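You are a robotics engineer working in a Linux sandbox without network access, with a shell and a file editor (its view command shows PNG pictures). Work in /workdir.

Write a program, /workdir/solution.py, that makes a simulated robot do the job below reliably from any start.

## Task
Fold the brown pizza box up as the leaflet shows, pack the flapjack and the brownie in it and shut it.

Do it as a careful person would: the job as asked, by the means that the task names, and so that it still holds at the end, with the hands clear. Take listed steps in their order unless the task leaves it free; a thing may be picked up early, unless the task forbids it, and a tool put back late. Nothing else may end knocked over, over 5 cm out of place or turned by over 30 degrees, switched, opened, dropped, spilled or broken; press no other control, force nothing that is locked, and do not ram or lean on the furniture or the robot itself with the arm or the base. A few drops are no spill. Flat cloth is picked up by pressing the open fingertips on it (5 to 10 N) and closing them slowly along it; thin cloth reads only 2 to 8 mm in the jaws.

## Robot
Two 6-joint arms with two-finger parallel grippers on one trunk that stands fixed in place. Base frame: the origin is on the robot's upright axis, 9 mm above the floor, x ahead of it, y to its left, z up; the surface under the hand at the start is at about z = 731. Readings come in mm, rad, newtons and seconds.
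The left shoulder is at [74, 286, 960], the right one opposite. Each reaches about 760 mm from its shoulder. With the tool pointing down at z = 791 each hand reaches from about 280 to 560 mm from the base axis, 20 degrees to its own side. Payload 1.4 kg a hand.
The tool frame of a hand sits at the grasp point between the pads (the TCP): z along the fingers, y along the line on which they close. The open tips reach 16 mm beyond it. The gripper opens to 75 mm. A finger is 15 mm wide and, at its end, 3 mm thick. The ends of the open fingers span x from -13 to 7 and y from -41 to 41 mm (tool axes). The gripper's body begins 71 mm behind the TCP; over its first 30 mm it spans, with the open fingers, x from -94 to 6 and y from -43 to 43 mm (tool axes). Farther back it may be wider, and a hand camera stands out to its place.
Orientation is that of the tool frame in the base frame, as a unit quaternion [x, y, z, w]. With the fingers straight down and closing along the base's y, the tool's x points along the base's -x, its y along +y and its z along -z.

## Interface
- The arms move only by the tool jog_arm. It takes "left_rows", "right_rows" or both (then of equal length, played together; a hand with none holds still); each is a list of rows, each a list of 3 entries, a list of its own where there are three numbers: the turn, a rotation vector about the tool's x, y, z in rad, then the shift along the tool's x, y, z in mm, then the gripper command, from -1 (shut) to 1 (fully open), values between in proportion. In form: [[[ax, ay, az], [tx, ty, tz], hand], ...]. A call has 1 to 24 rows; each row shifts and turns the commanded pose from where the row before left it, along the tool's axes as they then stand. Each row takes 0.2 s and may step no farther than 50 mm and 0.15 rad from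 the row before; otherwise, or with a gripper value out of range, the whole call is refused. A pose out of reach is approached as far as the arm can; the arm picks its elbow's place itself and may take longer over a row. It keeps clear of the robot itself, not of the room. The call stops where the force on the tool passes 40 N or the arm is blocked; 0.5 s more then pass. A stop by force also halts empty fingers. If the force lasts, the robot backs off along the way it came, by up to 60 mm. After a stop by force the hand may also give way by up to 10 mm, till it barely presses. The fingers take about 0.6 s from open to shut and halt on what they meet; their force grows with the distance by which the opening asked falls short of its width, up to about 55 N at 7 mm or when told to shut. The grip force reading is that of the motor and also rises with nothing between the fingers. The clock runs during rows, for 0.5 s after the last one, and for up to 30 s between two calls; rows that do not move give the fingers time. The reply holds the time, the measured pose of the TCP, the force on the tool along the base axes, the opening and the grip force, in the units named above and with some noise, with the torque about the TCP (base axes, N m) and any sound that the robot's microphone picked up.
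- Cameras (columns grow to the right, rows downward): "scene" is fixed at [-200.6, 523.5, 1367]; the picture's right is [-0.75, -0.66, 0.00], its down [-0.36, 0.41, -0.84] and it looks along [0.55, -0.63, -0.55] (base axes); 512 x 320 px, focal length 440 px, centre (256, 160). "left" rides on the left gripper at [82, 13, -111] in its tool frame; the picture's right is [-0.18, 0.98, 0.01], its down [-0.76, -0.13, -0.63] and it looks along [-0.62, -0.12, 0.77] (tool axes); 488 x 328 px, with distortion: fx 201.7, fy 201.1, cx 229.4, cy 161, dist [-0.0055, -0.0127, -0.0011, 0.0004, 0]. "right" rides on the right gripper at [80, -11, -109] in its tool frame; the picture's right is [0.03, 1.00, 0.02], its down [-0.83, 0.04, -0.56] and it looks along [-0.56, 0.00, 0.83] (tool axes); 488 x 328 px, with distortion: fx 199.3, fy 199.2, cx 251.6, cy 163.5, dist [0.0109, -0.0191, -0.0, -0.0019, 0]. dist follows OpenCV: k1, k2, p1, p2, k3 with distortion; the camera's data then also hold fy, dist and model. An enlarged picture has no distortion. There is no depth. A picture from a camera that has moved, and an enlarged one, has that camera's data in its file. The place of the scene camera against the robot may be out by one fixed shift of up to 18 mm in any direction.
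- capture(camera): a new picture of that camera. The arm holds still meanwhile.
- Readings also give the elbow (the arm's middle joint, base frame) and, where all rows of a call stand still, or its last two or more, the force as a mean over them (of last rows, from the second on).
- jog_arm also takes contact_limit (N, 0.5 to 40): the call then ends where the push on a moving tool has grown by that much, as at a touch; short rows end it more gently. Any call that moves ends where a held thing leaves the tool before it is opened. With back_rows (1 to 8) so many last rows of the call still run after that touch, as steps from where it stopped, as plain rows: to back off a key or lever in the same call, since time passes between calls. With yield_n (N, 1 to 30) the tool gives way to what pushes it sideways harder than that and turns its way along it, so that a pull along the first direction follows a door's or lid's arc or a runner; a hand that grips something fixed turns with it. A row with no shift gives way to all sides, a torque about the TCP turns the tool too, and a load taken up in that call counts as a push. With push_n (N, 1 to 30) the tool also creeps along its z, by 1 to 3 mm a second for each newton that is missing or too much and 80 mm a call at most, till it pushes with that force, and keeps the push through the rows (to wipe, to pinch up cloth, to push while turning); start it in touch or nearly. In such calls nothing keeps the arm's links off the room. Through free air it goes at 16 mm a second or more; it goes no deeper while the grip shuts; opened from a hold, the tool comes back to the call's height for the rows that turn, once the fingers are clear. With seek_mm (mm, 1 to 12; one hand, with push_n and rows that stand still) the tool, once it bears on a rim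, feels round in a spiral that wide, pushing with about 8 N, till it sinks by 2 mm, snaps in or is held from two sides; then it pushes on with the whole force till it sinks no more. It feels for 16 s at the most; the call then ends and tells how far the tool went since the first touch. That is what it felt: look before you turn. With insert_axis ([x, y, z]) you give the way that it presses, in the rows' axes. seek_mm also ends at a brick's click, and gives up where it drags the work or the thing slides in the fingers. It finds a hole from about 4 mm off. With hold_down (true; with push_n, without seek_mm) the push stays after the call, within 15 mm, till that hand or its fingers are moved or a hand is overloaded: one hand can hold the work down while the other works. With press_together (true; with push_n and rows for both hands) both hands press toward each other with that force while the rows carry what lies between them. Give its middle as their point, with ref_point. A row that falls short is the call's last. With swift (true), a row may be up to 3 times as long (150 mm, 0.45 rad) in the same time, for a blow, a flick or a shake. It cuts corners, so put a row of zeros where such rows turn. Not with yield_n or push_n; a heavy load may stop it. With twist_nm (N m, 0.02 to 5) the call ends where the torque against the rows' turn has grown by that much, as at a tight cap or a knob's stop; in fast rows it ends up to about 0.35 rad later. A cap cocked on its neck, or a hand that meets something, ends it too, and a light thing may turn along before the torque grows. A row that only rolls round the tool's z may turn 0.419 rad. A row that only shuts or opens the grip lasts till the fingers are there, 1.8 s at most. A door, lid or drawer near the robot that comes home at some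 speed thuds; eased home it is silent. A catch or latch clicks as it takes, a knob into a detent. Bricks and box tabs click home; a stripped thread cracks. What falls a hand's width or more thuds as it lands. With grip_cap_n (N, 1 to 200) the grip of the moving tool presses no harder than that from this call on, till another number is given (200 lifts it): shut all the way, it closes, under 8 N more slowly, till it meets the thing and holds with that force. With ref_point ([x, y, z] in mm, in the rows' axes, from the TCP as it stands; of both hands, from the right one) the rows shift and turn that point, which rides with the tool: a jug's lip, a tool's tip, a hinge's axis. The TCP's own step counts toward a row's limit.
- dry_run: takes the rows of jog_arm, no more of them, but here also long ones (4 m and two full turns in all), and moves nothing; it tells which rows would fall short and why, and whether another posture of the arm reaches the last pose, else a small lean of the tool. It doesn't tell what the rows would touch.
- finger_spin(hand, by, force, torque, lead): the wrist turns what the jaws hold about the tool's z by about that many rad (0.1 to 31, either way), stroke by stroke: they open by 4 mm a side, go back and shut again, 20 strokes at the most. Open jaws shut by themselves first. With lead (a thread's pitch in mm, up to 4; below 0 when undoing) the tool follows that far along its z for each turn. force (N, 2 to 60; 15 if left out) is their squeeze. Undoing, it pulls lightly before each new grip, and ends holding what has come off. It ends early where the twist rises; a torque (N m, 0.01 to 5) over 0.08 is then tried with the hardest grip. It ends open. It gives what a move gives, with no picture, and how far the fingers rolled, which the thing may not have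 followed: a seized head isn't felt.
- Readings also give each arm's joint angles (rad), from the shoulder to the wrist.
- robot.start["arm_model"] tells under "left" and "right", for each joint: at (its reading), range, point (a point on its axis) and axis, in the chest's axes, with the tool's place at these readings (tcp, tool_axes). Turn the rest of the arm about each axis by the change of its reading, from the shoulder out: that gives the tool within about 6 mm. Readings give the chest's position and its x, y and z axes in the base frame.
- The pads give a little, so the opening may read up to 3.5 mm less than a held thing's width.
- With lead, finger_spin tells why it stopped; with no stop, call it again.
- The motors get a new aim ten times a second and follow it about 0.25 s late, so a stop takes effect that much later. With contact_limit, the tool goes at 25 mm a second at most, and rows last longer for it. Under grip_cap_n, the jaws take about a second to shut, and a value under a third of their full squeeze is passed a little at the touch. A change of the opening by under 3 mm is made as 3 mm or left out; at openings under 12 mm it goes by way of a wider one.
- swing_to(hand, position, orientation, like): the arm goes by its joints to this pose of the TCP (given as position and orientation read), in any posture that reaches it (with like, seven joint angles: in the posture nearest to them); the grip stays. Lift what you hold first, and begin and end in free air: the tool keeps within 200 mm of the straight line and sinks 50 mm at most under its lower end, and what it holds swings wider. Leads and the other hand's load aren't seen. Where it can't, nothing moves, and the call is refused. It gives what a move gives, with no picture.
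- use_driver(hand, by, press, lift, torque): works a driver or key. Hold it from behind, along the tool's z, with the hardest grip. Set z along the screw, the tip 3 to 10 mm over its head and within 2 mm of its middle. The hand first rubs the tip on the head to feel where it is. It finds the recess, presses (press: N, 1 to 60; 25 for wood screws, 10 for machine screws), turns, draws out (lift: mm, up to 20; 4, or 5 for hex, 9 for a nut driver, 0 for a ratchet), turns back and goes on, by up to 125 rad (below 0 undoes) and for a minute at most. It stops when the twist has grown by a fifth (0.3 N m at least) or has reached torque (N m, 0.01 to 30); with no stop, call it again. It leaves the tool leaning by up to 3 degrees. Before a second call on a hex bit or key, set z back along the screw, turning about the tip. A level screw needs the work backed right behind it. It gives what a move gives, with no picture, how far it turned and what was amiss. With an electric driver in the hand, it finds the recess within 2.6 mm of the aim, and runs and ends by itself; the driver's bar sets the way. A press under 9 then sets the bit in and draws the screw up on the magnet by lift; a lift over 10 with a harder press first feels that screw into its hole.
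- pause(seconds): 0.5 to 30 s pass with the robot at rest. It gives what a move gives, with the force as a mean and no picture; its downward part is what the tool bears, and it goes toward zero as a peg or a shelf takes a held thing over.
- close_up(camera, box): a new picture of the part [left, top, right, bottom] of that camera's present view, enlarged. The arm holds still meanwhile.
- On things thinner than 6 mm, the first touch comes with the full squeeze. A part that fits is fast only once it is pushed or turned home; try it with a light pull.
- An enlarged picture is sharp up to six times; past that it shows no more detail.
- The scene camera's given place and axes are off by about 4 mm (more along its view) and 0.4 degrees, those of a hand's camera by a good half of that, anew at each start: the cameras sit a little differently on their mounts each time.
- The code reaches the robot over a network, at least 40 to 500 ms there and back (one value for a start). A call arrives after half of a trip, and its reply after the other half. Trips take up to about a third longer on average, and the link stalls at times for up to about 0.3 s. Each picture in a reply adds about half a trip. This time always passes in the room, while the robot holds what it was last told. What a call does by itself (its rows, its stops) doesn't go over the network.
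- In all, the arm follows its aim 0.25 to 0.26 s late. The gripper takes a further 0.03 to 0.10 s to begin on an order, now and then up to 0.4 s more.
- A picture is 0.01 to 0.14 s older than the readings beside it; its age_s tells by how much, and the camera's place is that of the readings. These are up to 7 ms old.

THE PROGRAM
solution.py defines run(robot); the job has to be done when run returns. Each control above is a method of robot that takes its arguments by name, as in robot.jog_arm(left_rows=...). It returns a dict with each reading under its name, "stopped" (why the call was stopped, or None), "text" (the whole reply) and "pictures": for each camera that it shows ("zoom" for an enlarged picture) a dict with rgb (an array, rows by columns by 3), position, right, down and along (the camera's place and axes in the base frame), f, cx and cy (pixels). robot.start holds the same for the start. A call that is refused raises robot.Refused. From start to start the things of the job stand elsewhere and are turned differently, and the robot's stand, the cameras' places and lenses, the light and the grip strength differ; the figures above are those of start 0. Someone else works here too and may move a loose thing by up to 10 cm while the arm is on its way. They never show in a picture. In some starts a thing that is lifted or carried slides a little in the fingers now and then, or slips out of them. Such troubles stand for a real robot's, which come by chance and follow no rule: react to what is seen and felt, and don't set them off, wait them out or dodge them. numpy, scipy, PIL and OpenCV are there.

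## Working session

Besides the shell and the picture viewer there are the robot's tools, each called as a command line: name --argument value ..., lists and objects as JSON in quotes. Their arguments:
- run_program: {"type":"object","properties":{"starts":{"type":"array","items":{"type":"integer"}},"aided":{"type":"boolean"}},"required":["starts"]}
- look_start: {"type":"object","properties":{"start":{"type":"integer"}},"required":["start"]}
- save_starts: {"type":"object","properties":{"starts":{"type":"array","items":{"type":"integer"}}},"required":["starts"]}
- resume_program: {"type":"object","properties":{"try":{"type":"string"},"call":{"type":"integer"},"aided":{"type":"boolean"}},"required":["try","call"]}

Start 0 reads:
time_s: 0.0
left_position: [268.2, 41.3, 944.3]
left_orientation: [0.007, 1.0, -0.009, 0.0]
left_wrist_force: [-1.1, 0.6, -0.3]
left_torque: [0.02, -0.01, 0.0]
left_gripper_width: 75.0
left_gripper_force: 0.0
left_joint angles: [0.794, 0.337, 0.0, 1.571, 1.22, 1.559, 0.78]
left_elbow: [135.0, 224.1, 1209.0]
right_position: [279.0, -182.7, 1009.5]
right_orientation: [-0.004, 1.0, 0.004, -0.003]
right_wrist_force: [-0.2, 0.3, -0.2]
right_torque: [0.01, -0.01, 0.0]
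right_gripper_width: 75.0
right_gripper_force: 0.0
right_joint angles: [0.414, 0.066, 0.0, 1.641, 1.436, 1.56, 0.407]
right_elbow: [94.1, -285.0, 1223.1]
chest position: [0.0, 0.0, 959.9]
chest axes: [[1.0, 0.0, 0.0], [0.0, 1.0, 0.0], [0.0, 0.0, 1.0]]
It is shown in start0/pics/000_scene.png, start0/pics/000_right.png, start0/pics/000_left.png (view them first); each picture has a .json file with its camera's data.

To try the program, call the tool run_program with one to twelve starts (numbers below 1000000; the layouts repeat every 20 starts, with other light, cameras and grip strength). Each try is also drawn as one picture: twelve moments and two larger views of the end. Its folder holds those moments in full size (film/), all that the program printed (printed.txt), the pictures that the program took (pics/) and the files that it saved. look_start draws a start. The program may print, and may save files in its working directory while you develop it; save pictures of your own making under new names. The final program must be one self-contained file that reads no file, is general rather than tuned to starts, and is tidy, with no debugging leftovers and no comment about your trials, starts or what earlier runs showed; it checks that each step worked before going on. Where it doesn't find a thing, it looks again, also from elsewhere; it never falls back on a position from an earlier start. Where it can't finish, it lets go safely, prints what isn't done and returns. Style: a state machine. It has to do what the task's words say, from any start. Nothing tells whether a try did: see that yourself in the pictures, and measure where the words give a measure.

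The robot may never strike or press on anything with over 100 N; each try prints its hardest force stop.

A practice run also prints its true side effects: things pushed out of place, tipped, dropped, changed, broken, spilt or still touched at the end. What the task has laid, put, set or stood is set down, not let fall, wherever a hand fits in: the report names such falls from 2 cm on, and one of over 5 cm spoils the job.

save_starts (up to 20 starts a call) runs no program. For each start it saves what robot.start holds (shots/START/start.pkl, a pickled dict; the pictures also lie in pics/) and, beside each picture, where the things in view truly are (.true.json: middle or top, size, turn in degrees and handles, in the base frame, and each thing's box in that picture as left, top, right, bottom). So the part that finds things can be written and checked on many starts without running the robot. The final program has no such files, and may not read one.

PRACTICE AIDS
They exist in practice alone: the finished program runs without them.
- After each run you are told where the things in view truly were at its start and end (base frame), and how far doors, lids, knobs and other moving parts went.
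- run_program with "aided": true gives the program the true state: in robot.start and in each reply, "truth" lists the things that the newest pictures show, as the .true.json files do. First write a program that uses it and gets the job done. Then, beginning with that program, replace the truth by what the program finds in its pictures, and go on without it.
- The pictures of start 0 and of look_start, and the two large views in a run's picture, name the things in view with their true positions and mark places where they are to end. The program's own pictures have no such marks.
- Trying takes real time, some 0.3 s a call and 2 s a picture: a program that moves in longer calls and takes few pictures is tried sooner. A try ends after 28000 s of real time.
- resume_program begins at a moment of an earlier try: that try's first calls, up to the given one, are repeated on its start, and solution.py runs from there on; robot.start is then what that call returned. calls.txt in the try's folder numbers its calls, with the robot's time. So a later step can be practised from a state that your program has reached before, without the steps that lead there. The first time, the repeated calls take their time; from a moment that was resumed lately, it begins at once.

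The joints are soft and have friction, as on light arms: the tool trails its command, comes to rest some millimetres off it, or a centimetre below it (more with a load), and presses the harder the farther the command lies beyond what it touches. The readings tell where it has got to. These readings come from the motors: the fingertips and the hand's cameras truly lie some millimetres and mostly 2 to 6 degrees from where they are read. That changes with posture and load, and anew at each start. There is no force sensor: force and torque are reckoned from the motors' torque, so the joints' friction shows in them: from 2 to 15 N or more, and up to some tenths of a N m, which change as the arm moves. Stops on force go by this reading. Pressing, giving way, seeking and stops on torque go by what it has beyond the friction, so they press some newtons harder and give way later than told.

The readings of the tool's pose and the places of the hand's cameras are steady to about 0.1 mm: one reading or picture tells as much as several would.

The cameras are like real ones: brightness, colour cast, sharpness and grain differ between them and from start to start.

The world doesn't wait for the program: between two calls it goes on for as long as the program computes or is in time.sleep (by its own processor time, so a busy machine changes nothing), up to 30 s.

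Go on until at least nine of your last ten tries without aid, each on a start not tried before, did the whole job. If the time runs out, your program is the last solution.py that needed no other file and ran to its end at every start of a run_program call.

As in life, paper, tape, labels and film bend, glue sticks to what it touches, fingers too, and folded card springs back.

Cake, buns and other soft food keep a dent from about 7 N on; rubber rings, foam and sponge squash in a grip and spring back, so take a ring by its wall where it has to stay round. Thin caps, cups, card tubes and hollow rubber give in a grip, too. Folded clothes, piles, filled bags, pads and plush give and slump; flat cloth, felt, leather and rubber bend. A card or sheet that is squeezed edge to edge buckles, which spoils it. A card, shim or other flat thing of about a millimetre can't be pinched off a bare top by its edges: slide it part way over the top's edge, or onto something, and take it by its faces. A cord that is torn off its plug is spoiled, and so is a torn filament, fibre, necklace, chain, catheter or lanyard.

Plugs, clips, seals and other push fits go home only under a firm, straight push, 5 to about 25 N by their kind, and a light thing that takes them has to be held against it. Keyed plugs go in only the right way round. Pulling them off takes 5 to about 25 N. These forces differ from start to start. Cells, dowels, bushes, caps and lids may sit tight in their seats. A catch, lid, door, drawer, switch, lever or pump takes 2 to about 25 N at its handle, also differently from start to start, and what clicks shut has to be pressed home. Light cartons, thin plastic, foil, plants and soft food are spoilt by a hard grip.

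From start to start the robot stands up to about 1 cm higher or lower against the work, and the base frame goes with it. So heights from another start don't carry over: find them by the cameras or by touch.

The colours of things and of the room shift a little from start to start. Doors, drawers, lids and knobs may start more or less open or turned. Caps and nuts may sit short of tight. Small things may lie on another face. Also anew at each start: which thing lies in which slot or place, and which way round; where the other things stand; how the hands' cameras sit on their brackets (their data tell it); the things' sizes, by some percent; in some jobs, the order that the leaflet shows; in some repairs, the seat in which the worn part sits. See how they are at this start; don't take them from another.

```bash
cd /workdir; ls -laR . | head -60; cat start0/pics/*.json; nproc; python3 -c "import cv2, scipy; print(cv2.__version__, scipy.__version__)"; pip list 2>/dev/null
```

```text
.:
total 16
drwxr-xr-x  4 agent agent 4096 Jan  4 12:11 .
drwxr-xr-x 22 root  root  4096 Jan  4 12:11 ..
drwxr-xr-x  2 agent agent 4096 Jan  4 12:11 pics
drwxr-xr-x  3 agent agent 4096 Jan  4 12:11 start0

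./pics:
total 8
drwxr-xr-x 2 agent agent 4096 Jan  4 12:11 .
drwxr-xr-x 4 agent agent 4096 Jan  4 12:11 ..

./start0:
total 12
drwxr-xr-x 3 agent agent 4096 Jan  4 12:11 .
drwxr-xr-x 4 agent agent 4096 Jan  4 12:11 ..
drwxr-xr-x 2 agent agent 4096 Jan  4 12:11 pics

./start0/pics:
total 816
drwxr-xr-x 2 agent agent   4096 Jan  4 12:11 .
drwxr-xr-x 3 agent agent   4096 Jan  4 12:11 ..
-rw-r--r-- 1 agent agent    275 Jan  1  1970 000_left.json
-rw-r--r-- 1 agent agent 263425 Jan  1  1970 000_left.png
-rw-r--r-- 1 agent agent    275 Jan  1  1970 000_right.json
-rw-r--r-- 1 agent agent 265968 Jan  1  1970 000_right.png
-rw-r--r-- 1 agent agent    197 Jan  1  1970 000_scene.json
-rw-r--r-- 1 agent agent 279415 Jan  1  1970 000_scene.png
{"position": [186.8, 58.8, 1055.7], "right": [0.1889, 0.9816, -0.0261], "down": [0.7601, -0.1294, 0.6368], "along": [0.6218, -0.14, -0.7706], "f": 201.7, "cx": 229.4, "cy": 161.0, "fy": 201.1, "dist": [-0.0055, -0.0127, -0.0011, 0.0004, 0], "model": "radial", "age_s": 0.092}{"position": [200.4, -195.9, 1120.7], "right": [-0.0371, 0.9993, -0.0135], "down": [0.8308, 0.0383, 0.5554], "along": [0.5554, 0.0094, -0.8315], "f": 199.3, "cx": 251.6, "cy": 163.5, "fy": 199.2, "dist": [0.0109, -0.0191, -0.0, -0.0019, 0], "model": "radial", "age_s": 0.094}{"position": [-200.6, 523.5, 1367.0], "right": [-0.7544, -0.6565, 0.0], "down": [-0.3578, 0.4112, -0.8384], "along": [0.5504, -0.6325, -0.545], "f": 439.6, "cx": 256.0, "cy": 160.0, "age_s": 0.097}2
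4.12.0 1.16.1
```

View /workdir/start0/pics/000_scene.png

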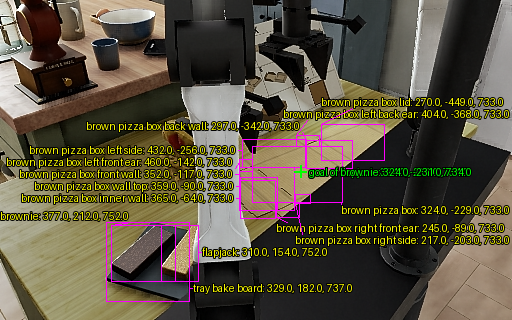

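View /workdir/start0/pics/000_right.png

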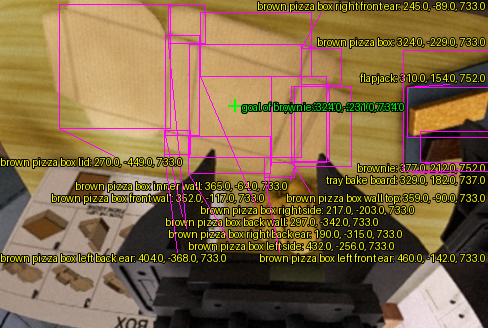

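View /workdir/start0/pics/000_left.png

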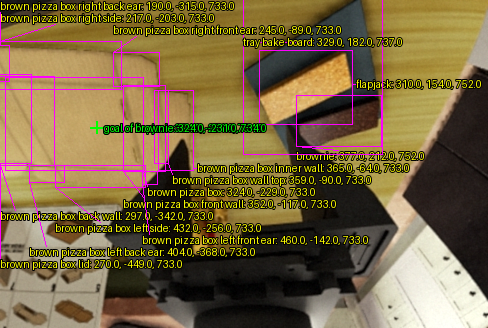

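save_starts --starts '[0,1,2,3,4,5,6,7,8,9,10,11,12,13,14,15,16,17,18,19]'

```text
shots/0: start.pkl, pics/000_scene.true.json, pics/000_right.true.json, pics/000_left.true.json
shots/1: start.pkl, pics/000_scene.true.json, pics/000_right.true.json, pics/000_left.true.json
shots/2: start.pkl, pics/000_scene.true.json, pics/000_right.true.json, pics/000_left.true.json
shots/3: start.pkl, pics/000_scene.true.json, pics/000_right.true.json, pics/000_left.true.json
shots/4: start.pkl, pics/000_scene.true.json, pics/000_right.true.json, pics/000_left.true.json
shots/5: start.pkl, pics/000_scene.true.json, pics/000_right.true.json, pics/000_left.true.json
shots/6: start.pkl, pics/000_scene.true.json, pics/000_right.true.json, pics/000_left.true.json
shots/7: start.pkl, pics/000_scene.true.json, pics/000_right.true.json, pics/000_left.true.json
shots/8: start.pkl, pics/000_scene.true.json, pics/000_right.true.json, pics/000_left.true.json
shots/9: start.pkl, pics/000_scene.true.json, pics/000_right.true.json, pics/000_left.true.json
shots/10: start.pkl, pics/000_scene.true.json, pics/000_right.true.json, pics/000_left.true.json
shots/11: start.pkl, pics/000_scene.true.json, pics/000_right.true.json, pics/000_left.true.json
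shots/12: start.pkl, pics/000_scene.true.json, pics/000_right.true.json, pics/000_left.true.json
shots/13: start.pkl, pics/000_scene.true.json, pics/000_right.true.json, pics/000_left.true.json
shots/14: start.pkl, pics/000_scene.true.json, pics/000_right.true.json, pics/000_left.true.json
shots/15: start.pkl, pics/000_scene.true.json, pics/000_right.true.json, pics/000_left.true.json
shots/16: start.pkl, pics/000_scene.true.json, pics/000_right.true.json, pics/000_left.true.json
shots/17: start.pkl, pics/000_scene.true.json, pics/000_right.true.json, pics/000_left.true.json
shots/18: start.pkl, pics/000_scene.true.json, pics/000_right.true.json, pics/000_left.true.json
shots/19: start.pkl, pics/000_scene.true.json, pics/000_right.true.json, pics/000_left.true.json
```

```bash
cd /workdir; ls -la shots/0 shots/0/pics; cat shots/0/pics/000_right.true.json; echo; python3 -c "
import pickle
d=pickle.load(open('shots/0/start.pkl','rb'))
for k,v in d.items():
    if k=='pictures':
        for c,p in v.items(): print(c,{a:(b if a!='rgb' else b.shape) for a,b in p.items()})
    else: print(k,':',v)
"
```

```text
shots/0:
total 1436
drwxr-xr-x  3 agent agent    4096 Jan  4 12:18 .
drwxr-xr-x 22 agent agent    4096 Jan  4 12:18 ..
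drwxr-xr-x  2 agent agent    4096 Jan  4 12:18 pics
-rw-r--r--  1 agent agent 1456821 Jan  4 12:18 start.pkl

shots/0/pics:
total 776
drwxr-xr-x 2 agent agent   4096 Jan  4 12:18 .
drwxr-xr-x 3 agent agent   4096 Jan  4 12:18 ..
-rw-r--r-- 1 agent agent    275 Jan  1  1970 000_left.json
-rw-r--r-- 1 agent agent 245646 Jan  1  1970 000_left.png
-rw-r--r-- 1 agent agent   3403 Jan  1  1970 000_left.true.json
-rw-r--r-- 1 agent agent    275 Jan  1  1970 000_right.json
-rw-r--r-- 1 agent agent 250010 Jan  1  1970 000_right.png
-rw-r--r-- 1 agent agent   3410 Jan  1  1970 000_right.true.json
-rw-r--r-- 1 agent agent    197 Jan  1  1970 000_scene.json
-rw-r--r-- 1 agent agent 260927 Jan  1  1970 000_scene.png
-rw-r--r-- 1 agent agent   3398 Jan  1  1970 000_scene.true.json
{"time_s": 0.0, "things": [{"name": "brown pizza box", "centre": [324.0, -229.0, 733.0], "size": [173.0, 183.0, 3.0], "yaw": 166.0, "tilt": 0, "foot_top_z": [731.0, 734.0], "box": [189, 44, 301, 157]}, {"name": "flapjack", "centre": [310.0, 154.0, 752.0], "size": [125.0, 52.0, 20.0], "yaw": 110.0, "tilt": 0, "foot_top_z": [742.0, 762.0], "box": [407, 87, 491, 137]}, {"name": "brown pizza box inside", "top": [324.0, -231.0, 734.0], "size": [146.0, 146.0], "yaw": 166.0}, {"name": "brownie", "centre": [377.0, 212.0, 752.0], "size": [125.0, 52.0, 20.0], "yaw": -80.0, "tilt": 0, "foot_top_z": [742.0, 762.0], "box": [420, 131, 497, 162]}, {"name": "tray bake board", "centre": [329.0, 182.0, 737.0], "size": [167.0, 191.0, 11.0], "yaw": -68.0, "tilt": 0, "foot_top_z": [731.0, 742.0], "box": [403, 50, 510, 171]}, {"name": "brown pizza box right front ear", "centre": [245.0, -89.0, 733.0], "handles": [[255.0, -68.0, 733.0]], "moves": "turns", "axis": [0.97, -0.24, 0.0], "pivot": [238.0, -117.0, 733.0], "now": -0.0, "shut_open":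 [90.0, 0.0], "box": [301, 48, 341, 84]}, {"name": "brown pizza box inner wall", "centre": [365.0, -64.0, 733.0], "handles": [[369.0, -49.0, 733.0]], "moves": "turns", "axis": [0.97, -0.24, 0.0], "pivot": [359.0, -87.0, 733.0], "now": 0.0, "shut_open": [90.0, 0.0], "box": [294, 86, 351, 166]}, {"name": "brown pizza box wall top", "centre": [359.0, -90.0, 733.0], "moves": "turns", "axis": [0.97, -0.24, 0.0], "pivot": [358.0, -94.0, 733.0], "now": -0.0, "shut_open": [90.0, 0.0], "box": [291, 86, 329, 161]}, {"name": "brown pizza box front wall", "centre": [352.0, -117.0, 733.0], "moves": "turns", "axis": [0.97, -0.24, 0.0], "pivot": [346.0, -141.0, 733.0], "now": -0.0, "shut_open": [90.0, 0.0], "box": [271, 76, 326, 162]}, {"name": "brown pizza box right side", "centre": [217.0, -203.0, 733.0], "moves": "turns", "axis": [0.24, 0.97, 0.0], "pivot": [240.0, -209.0, 733.0], "now": 0.0, "shut_open": [90.0, 0.0], "box": [200, 12, 311, 76]}, {"name": "brown pizza box back wall", "centre": [297.0, -342.0, 733.0], "moves": "turns", "axis": [-0.97, 0.24, 0.0], "pivot": [303.0, -318.0, 733.0], "now": -0.0, "shut_open": [90.0, 0.0], "box": [165, 35, 199, 135]}, {"name": "brown pizza box right back ear", "centre": [190.0, -315.0, 733.0], "handles": [[189.0, -336.0, 733.0]], "moves": "turns", "axis": [-0.97, 0.24, 0.0], "pivot": [195.0, -289.0, 733.0], "now": 0.0, "shut_open": [90.0, 0.0], "box": [168, 5, 205, 43]}, {"name": "brown pizza box left side", "centre": [432.0, -256.0, 733.0], "moves": "turns", "axis": [-0.24, -0.97, 0.0], "pivot": [408.0, -250.0, 733.0], "now": 0.0, "shut_open": [90.0, 0.0], "box": [188, 136, 270, 173]}, {"name": "brown pizza box left front ear", "centre": [460.0, -142.0, 733.0], "handles": [[456.0, -117.0, 733.0]], "moves": "turns", "axis": [0.97, -0.24, 0.0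], "pivot": [454.0, -170.0, 733.0], "now": -0.0, "shut_open": [90.0, 0.0], "box": [264, 157, 294, 177]}, {"name": "brown pizza box left back ear", "centre": [404.0, -368.0, 733.0], "handles": [[390.0, -385.0, 733.0]], "moves": "turns", "axis": [-0.97, 0.24, 0.0], "pivot": [411.0, -342.0, 733.0], "now": 0.0, "shut_open": [90.0, 0.0], "box": [164, 130, 190, 154]}, {"name": "brown pizza box lid", "centre": [270.0, -449.0, 733.0], "moves": "turns", "axis": [-0.97, 0.24, 0.0], "pivot": [291.0, -365.0, 733.0], "now": 0.0, "shut_open": [90.0, 0.0], "box": [59, 4, 170, 128]}]}
stopped : None
text : time_s: 0.0
left_position: [268.2, 41.3, 944.3]
left_orientation: [0.007, 1.0, -0.009, 0.0]
left_wrist_force: [-1.1, 0.6, -0.3]
left_torque: [0.02, -0.01, 0.0]
left_gripper_width: 75.0
left_gripper_force: 0.0
left_joint angles: [0.794, 0.337, 0.0, 1.571, 1.22, 1.559, 0.78]
left_elbow: [135.0, 224.1, 1209.0]
right_position: [279.0, -182.7, 1009.5]
right_orientation: [-0.004, 1.0, 0.004, -0.003]
right_wrist_force: [-0.2, 0.3, -0.2]
right_torque: [0.01, -0.01, 0.0]
right_gripper_width: 75.0
right_gripper_force: 0.0
right_joint angles: [0.414, 0.066, 0.0, 1.641, 1.436, 1.56, 0.407]
right_elbow: [94.1, -285.0, 1223.1]
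chest position: [0.0, 0.0, 959.9]
chest axes: [[1.0, 0.0, 0.0], [0.0, 1.0, 0.0], [0.0, 0.0, 1.0]]
time_s : 0.0
left_position : [268.2, 41.3, 944.3]
left_orientation : [0.007, 1.0, -0.009, 0.0]
left_wrist_force : [-1.1, 0.6, -0.3]
left_torque : [0.02, -0.01, 0.0]
left_gripper_width : 75.0
left_gripper_force : 0.0
left_joint angles : [0.794, 0.337, 0.0, 1.571, 1.22, 1.559, 0.78]
left_elbow : [135.0, 224.1, 1209.0]
right_position : [279.0, -182.7, 1009.5]
right_orientation : [-0.004, 1.0, 0.004, -0.003]
right_wrist_force : [-0.2, 0.3, -0.2]
right_torque : [0.01, -0.01, 0.0]
right_gripper_width : 75.0
right_gripper_force : 0.0
right_joint angles : [0.414, 0.066, 0.0, 1.641, 1.436, 1.56, 0.407]
right_elbow : [94.1, -285.0, 1223.1]
chest position : [0.0, 0.0, 959.9]
chest axes : [[1.0, 0.0, 0.0], [0.0, 1.0, 0.0], [0.0, 0.0, 1.0]]
scene {'position': array([-200.6,  523.5, 1367. ]), 'right': array([-0.7544, -0.6565,  0.    ]), 'down': array([-0.3578,  0.4112, -0.8384]), 'along': array([ 0.5504, -0.6325, -0.545 ]), 'f': 439.6, 'cx': 256.0, 'cy': 160.0, 'age_s': 0.097, 'rgb': (320, 512, 3)}
right {'position': array([ 200.4, -195.9, 1120.7]), 'right': array([-0.0371,  0.9993, -0.0135]), 'down': array([0.8308, 0.0383, 0.5554]), 'along': array([ 0.5554,  0.0094, -0.8315]), 'f': 199.3, 'cx': 251.6, 'cy': 163.5, 'fy': 199.2, 'dist': array([ 0.0109, -0.0191, -0.    , -0.0019,  0.    ]), 'model': 'radial', 'age_s': 0.094, 'rgb': (328, 488, 3)}
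left {'position': array([ 186.8,   58.8, 1055.7]), 'right': array([ 0.1889,  0.9816, -0.0261]), 'down': array([ 0.7601, -0.1294,  0.6368]), 'along': array([ 0.6218, -0.14  , -0.7706]), 'f': 201.7, 'cx': 229.4, 'cy': 161.0, 'fy': 201.1, 'dist': array([-0.0055, -0.0127, -0.0011,  0.0004,  0.    ]), 'model': 'radial', 'age_s': 0.092, 'rgb': (328, 488, 3)}
arm_model : {'left': {'at': [0.7936, 0.33667, 0.0, 1.5708, 1.22068, 1.5584, 0.77946], 'range': [[-2.58309, 3.01942], [-1.53589, 2.05949], [0.0, 0.0], [0.03491, 3.05433], [-1.53589, 1.53589], [0.03491, 3.10669], [-2.05949, 2.05949]], 'point': [[60.0, 300.0, -40.9], [74.0, 285.7, 0.0], [74.0, 285.7, 0.0], [135.2, 223.5, 249.2], [311.2, 44.6, 224.8], [339.7, 15.7, 151.4], [312.0, 43.2, 115.5]], 'axis': [[0.0, 0.0, -1.0], [0.7129, 0.7013, 0.0], [0.0, 0.0, 0.0], [0.7129, 0.7013, 0.0], [0.7129, 0.7013, 0.0], [0.7012, -0.7128, 0.0133], [-0.0005, 0.0182, 0.9998]], 'slides': [False, False, False, False, False, False, False], 'tcp': [268.0, 41.5, -15.5], 'tool_axes': [[-0.9999, 0.0143, -0.0007], [0.0143, 0.9997, -0.0182], [0.0005, -0.0182, -0.9998]]}, 'right': {'at': [0.41312, 0.06615, 0.0, 1.64026, 1.43658, 1.55998, 0.40666], 'range': [[-2.58309, 3.01942], [-1.53589, 2.05949], [0.0, 0.0], [0.03491, 3.05433], [-1.53589, 1.53589], [0.03491, 3.10669], [-2.05949, 2.05949]], 'point': [[60.0, -300.0, -40.9], [78.3, -291.9, 0.0], [78.3, -291.9, 0.0], [94.3, -284.9, 263.4], [324.1, -184.2, 289.7], [360.2, -168.4, 215.7], [323.8, -184.0, 180.4]], 'axis': [[0.0, 0.0, 1.0], [-0.4014, 0.9159, 0.0], [0.0, 0.0, 0.0], [-0.4014, 0.9159, 0.0], [-0.4014, 0.9159, 0.0], [-0.9159, -0.4014, 0.0015], [-0.0057, 0.0093, -0.9999]], 'slides': [False, False, False, False, False, False, False], 'tcp': [279.0, -183.0, 49.7], 'tool_axes': [[-1.0, -0.0064, 0.0056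], [-0.0063, 0.9999, 0.0093], [-0.0057, 0.0093, -0.9999]]}}
```

```bash
cd /workdir; mkdir -p my; python3 -c "
import cv2,numpy as np
for cam in ['scene','right','left']:
    ims=[cv2.imread(f'shots/{i}/pics/000_{cam}.png') for i in range(20)]
    for i,m in enumerate(ims): cv2.putText(m,str(i),(5,20),0,0.7,(0,255,255),2)
    cv2.imwrite(f'my/all_{cam}.png',np.vstack([np.hstack(ims[r*4:r*4+4]) for r in range(5)]))
"
```

```text
(no output)
```

View /workdir/my/all_scene.png

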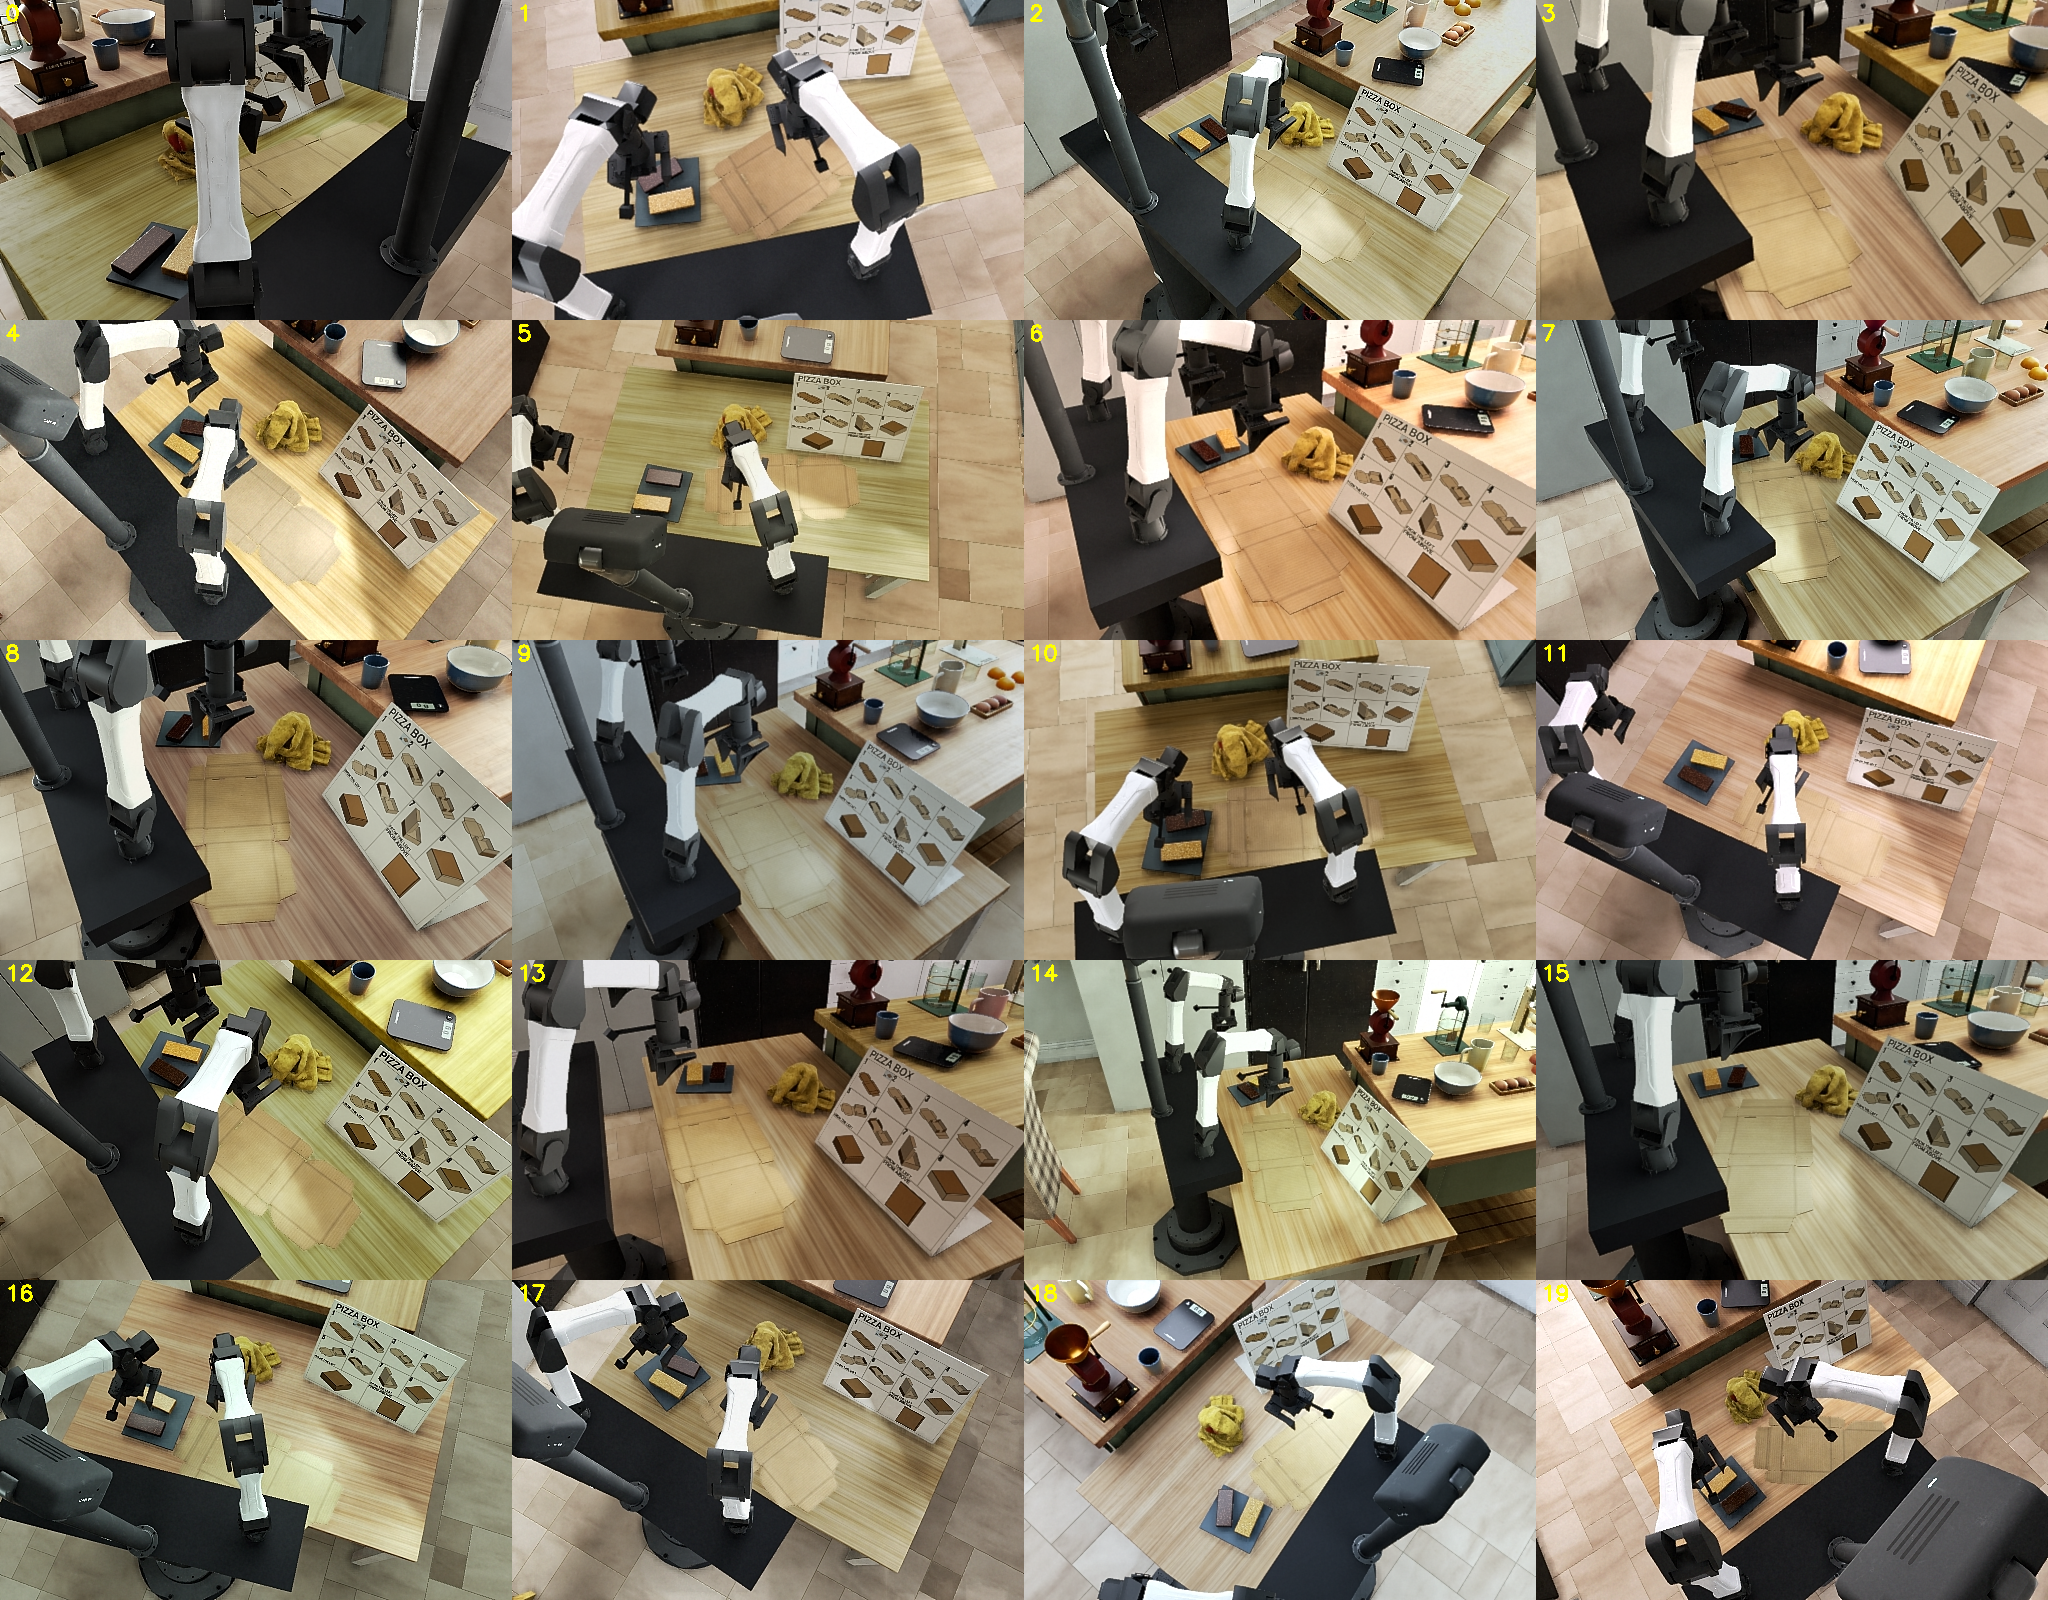

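View /workdir/my/all_right.png

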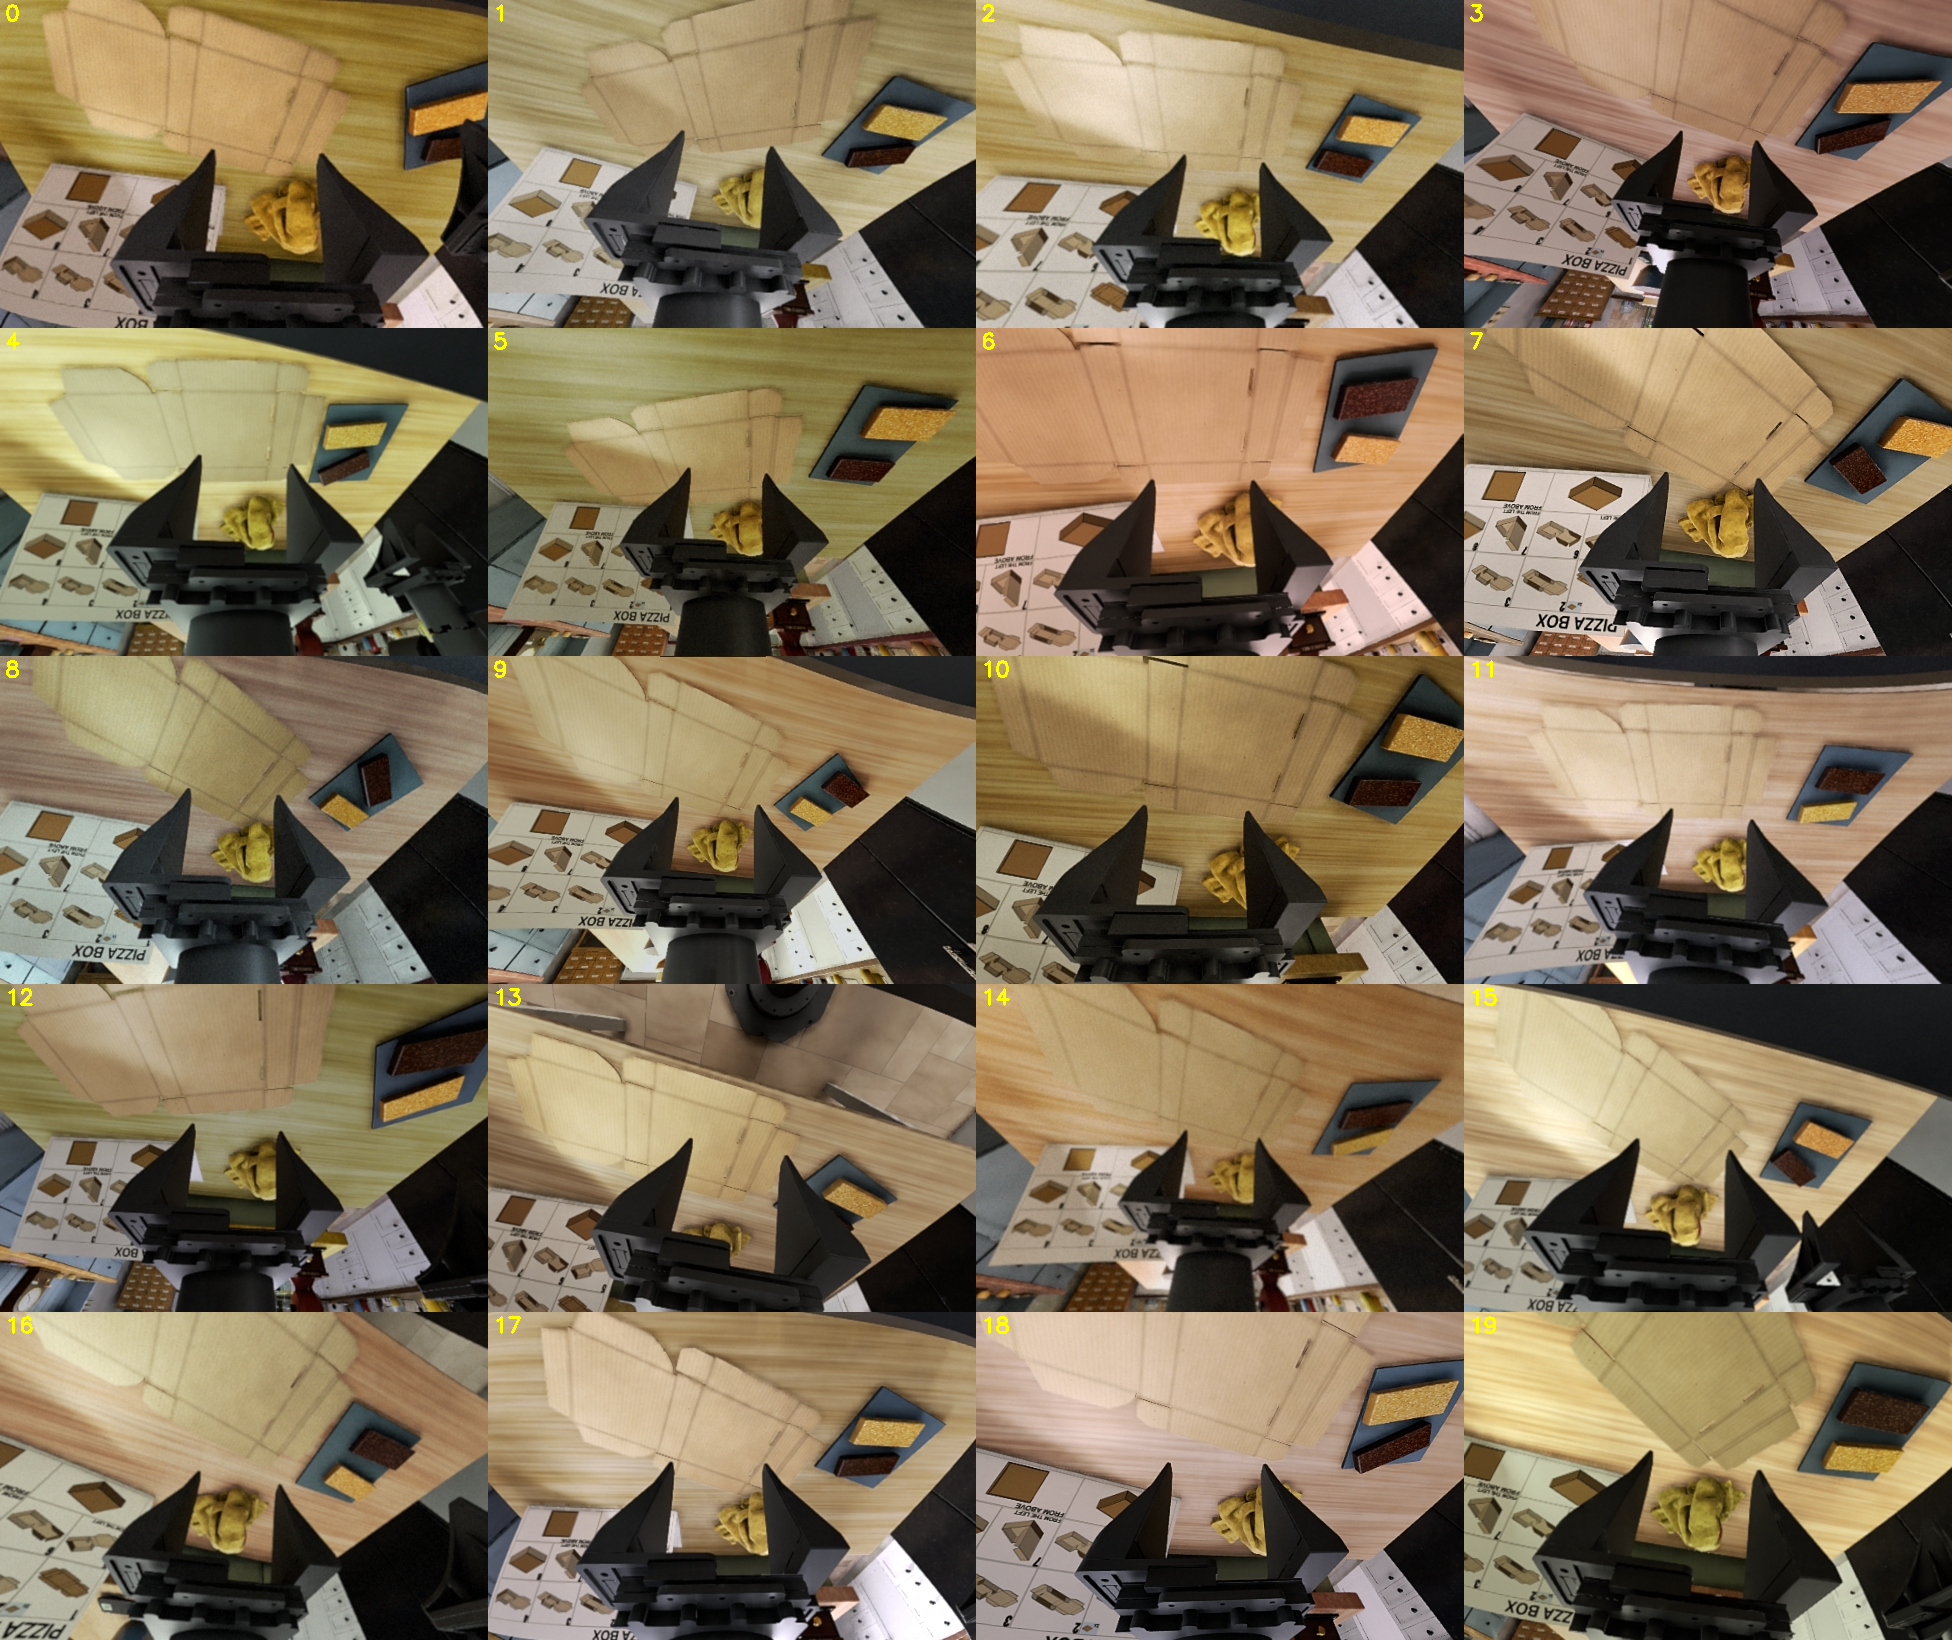

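```bash
cd /workdir; cat > solution.py <<'E'
def run(robot):
    robot.close_up(camera="scene", box=[310,80,512,310])
    for b in ([345,95,435,165],[400,115,512,205],[325,135,415,205],[375,165,495,255],[310,170,400,240],[360,205,460,295]):
        r=robot.close_up(camera="scene", box=b)
        print(r['pictures']['zoom']['rgb'].shape, r['text'])
E
python3 - <<'E'
import json
for i in range(20):
    t={}
    for c in ['scene','right','left']:
        for x in json.load(open(f'/workdir/shots/{i}/pics/000_{c}.true.json'))['things']: t[x['name']]=x
    b=t['brown pizza box']
    print(i,b['centre'],b['size'],b['yaw'],t['brown pizza box inside']['size'],'|',*[(t[n]['centre'],t[n]['size'],t[n]['yaw']) for n in ['flapjack','brownie','tray bake board']], len(t))
print(t.keys())
E
```

```text
0 [324.0, -229.0, 733.0] [173.0, 183.0, 3.0] 166.0 [146.0, 146.0] | ([310.0, 154.0, 752.0], [125.0, 52.0, 20.0], 110.0) ([377.0, 212.0, 752.0], [125.0, 52.0, 20.0], -80.0) ([329.0, 182.0, 737.0], [167.0, 191.0, 11.0], -68.0) 16
1 [350.0, -151.0, 739.0] [173.0, 183.0, 3.0] -157.0 [146.0, 146.0] | ([328.0, 160.0, 757.0], [125.0, 52.0, 20.0], 92.0) ([411.0, 185.0, 757.0], [125.0, 52.0, 20.0], -68.0) ([363.0, 171.0, 742.0], [186.0, 194.0, 10.0], -95.0) 16Traceback (most recent call last):
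  File "<stdin>", line 7, in <module>
KeyError: 'tray bake board'
```

run_program --starts '[6]' --aided true

```text
start 6: the program ran to its end; ended at 3 s after 7 calls; force stops 0; side effects: none; picture: runs/002_start6/film.png
truly, at the start (base frame, mm): brown pizza box middle [342.0, -195.0, 739.0], turned 177.0 degrees; flapjack middle [415.0, 131.0, 757.0], turned -98.0 degrees; brown pizza box inside top [341.0, -197.0, 740.0], turned 177.0 degrees; brownie middle [321.0, 99.0, 757.0], turned 96.0 degrees; tray bake board middle [360.0, 117.0, 742.0], turned -82.0 degrees; brown pizza box right side middle [231.0, -189.0, 739.0], turned to 0.0 degrees (shut 90.0, open 0.0); brown pizza box front wall middle [348.0, -80.0, 739.0], turned to -0.0 degrees (shut 90.0, open 0.0); brown pizza box left side middle [452.0, -201.0, 739.0], turned to 0.0 degrees (shut 90.0, open 0.0); brown pizza box back wall middle [335.0, -311.0, 739.0], turned to -0.0 degrees (shut 90.0, open 0.0); brown pizza box wall top middle [350.0, -52.0, 739.0], turned to -0.0 degrees (shut 90.0, open 0.0); brown pizza box inner wall middle [351.0, -25.0, 739.0], turned to 0.0 degrees (shut 90.0, open 0.0); brown pizza box right front ear middle [238.0, -72.0, 739.0], turned to -0.0 degrees (shut 90.0, open 0.0); brown pizza box right back ear middle [225.0, -304.0, 739.0], turned to 0.0 degrees (shut 90.0, open 0.0); brown pizza box left front ear middle [459.0, -84.0, 739.0], turned to -0.0 degrees (shut 90.0, open 0.0); brown pizza box left back ear middle [445.0, -316.0, 739.0], turned to 0.0 degrees (shut 90.0, open 0.0); brown pizza box lid middle [329.0, -421.0, 739.0], turned to 0.0 degrees (shut 90.0, open 0.0)
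truly, at the end (base frame, mm): brown pizza box middle [342.0, -195.0, 739.0], turned 177.0 degrees; flapjack middle [415.0, 131.0, 757.0], turned -98.0 degrees; brown pizza box inside top [341.0, -197.0, 740.0], turned 177.0 degrees; brownie middle [321.0, 99.0, 757.0], turned 96.0 degrees; tray bake board middle [360.0, 117.0, 742.0], turned -82.0 degrees; brown pizza box right side middle [231.0, -189.0, 739.0], turned to 0.0 degrees (shut 90.0, open 0.0); brown pizza box front wall middle [348.0, -80.0, 739.0], turned to -0.0 degrees (shut 90.0, open 0.0); brown pizza box left side middle [452.0, -201.0, 739.0], turned to 0.0 degrees (shut 90.0, open 0.0); brown pizza box back wall middle [335.0, -311.0, 739.0], turned to -0.0 degrees (shut 90.0, open 0.0); brown pizza box wall top middle [350.0, -52.0, 739.0], turned to -0.0 degrees (shut 90.0, open 0.0); brown pizza box inner wall middle [351.0, -25.0, 739.0], turned to 0.0 degrees (shut 90.0, open 0.0); brown pizza box right front ear middle [238.0, -72.0, 739.0], turned to -0.0 degrees (shut 90.0, open 0.0); brown pizza box right back ear middle [225.0, -304.0, 739.0], turned to 0.0 degrees (shut 90.0, open 0.0); brown pizza box left front ear middle [459.0, -84.0, 739.0], turned to -0.0 degrees (shut 90.0, open 0.0); brown pizza box left back ear middle [445.0, -316.0, 739.0], turned to 0.0 degrees (shut 90.0, open 0.0); brown pizza box lid middle [329.0, -421.0, 739.0], turned to 0.0 degrees (shut 90.0, open 0.0)
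truly, parts that move: brown pizza box right side turns from 90 (shut) to 0 (open) degrees: 0 at the start, 0 to 0 on the way, 0 at the end; brown pizza box front wall turns from 90 (shut) to 0 (open) degrees: -0 at the start, -0 to -0 on the way, -0 at the end; brown pizza box left side turns from 90 (shut) to 0 (open) degrees: 0 at the start, 0 to 0 on the way, 0 at the end; brown pizza box back wall turns from 90 (shut) to 0 (open) degrees: -0 at the start, -0 to -0 on the way, -0 at the end; brown pizza box wall top turns from 90 (shut) to 0 (open) degrees: -0 at the start, -0 to -0 on the way, -0 at the end; brown pizza box inner wall turns from 90 (shut) to 0 (open) degrees: 0 at the start, 0 to 0 on the way, 0 at the end; brown pizza box right front ear turns from 90 (shut) to 0 (open) degrees: -0 at the start, -0 to -0 on the way, -0 at the end; brown pizza box right back ear turns from 90 (shut) to 0 (open) degrees: 0 at the start, 0 to 0 on the way, 0 at the end
(320, 512, 3) 4.57 times; it has an f, cx and cy of its own
(320, 512, 3) 3.56 times; it has an f, cx and cy of its own
(320, 512, 3) 4.57 times; it has an f, cx and cy of its own
(320, 512, 3) 3.56 times; it has an f, cx and cy of its own
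(320, 512, 3) 4.57 times; it has an f, cx and cy of its own
(320, 512, 3) 3.56 times; it has an f, cx and cy of its own
```

```bash
cd /workdir; ls -R runs/002_start6; cat runs/002_start6/calls.txt; python3 -c "
import cv2,glob,numpy as np
ims=[cv2.imread(f) for f in sorted(glob.glob('runs/002_start6/pics/*zoom*.png'))]
print([i.shape for i in ims])
ims=ims[1:]
cv2.imwrite('my/leaf.png',cv2.resize(np.vstack([np.hstack(ims[r*2:r*2+2]) for r in range(3)]),None,fx=1.6,fy=1.6,interpolation=cv2.INTER_CUBIC))
"
```

```text
runs/002_start6:
calls.txt
film
film.png
pics
printed.txt
solution.py

runs/002_start6/film:
00_0s.png
01_0s.png
02_0s.png
03_0s.png
04_0s.png
05_0s.png
06_3s.png
07_3s.png
08_3s.png
09_3s.png
10_3s.png
11_3s.png

runs/002_start6/pics:
000_left.json
000_left.png
000_right.json
000_right.png
000_scene.json
000_scene.png
001_zoom.json
001_zoom.png
002_zoom.json
002_zoom.png
003_zoom.json
003_zoom.png
004_zoom.json
004_zoom.png
005_zoom.json
005_zoom.png
006_zoom.json
006_zoom.png
007_zoom.json
007_zoom.png
1 0.2 s close_up
2 0.6 s close_up
3 1.1 s close_up
4 1.5 s close_up
5 2.0 s close_up
6 2.5 s close_up
7 2.9 s close_up
[(320, 512, 3), (320, 512, 3), (320, 512, 3), (320, 512, 3), (320, 512, 3), (320, 512, 3), (320, 512, 3)]
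```

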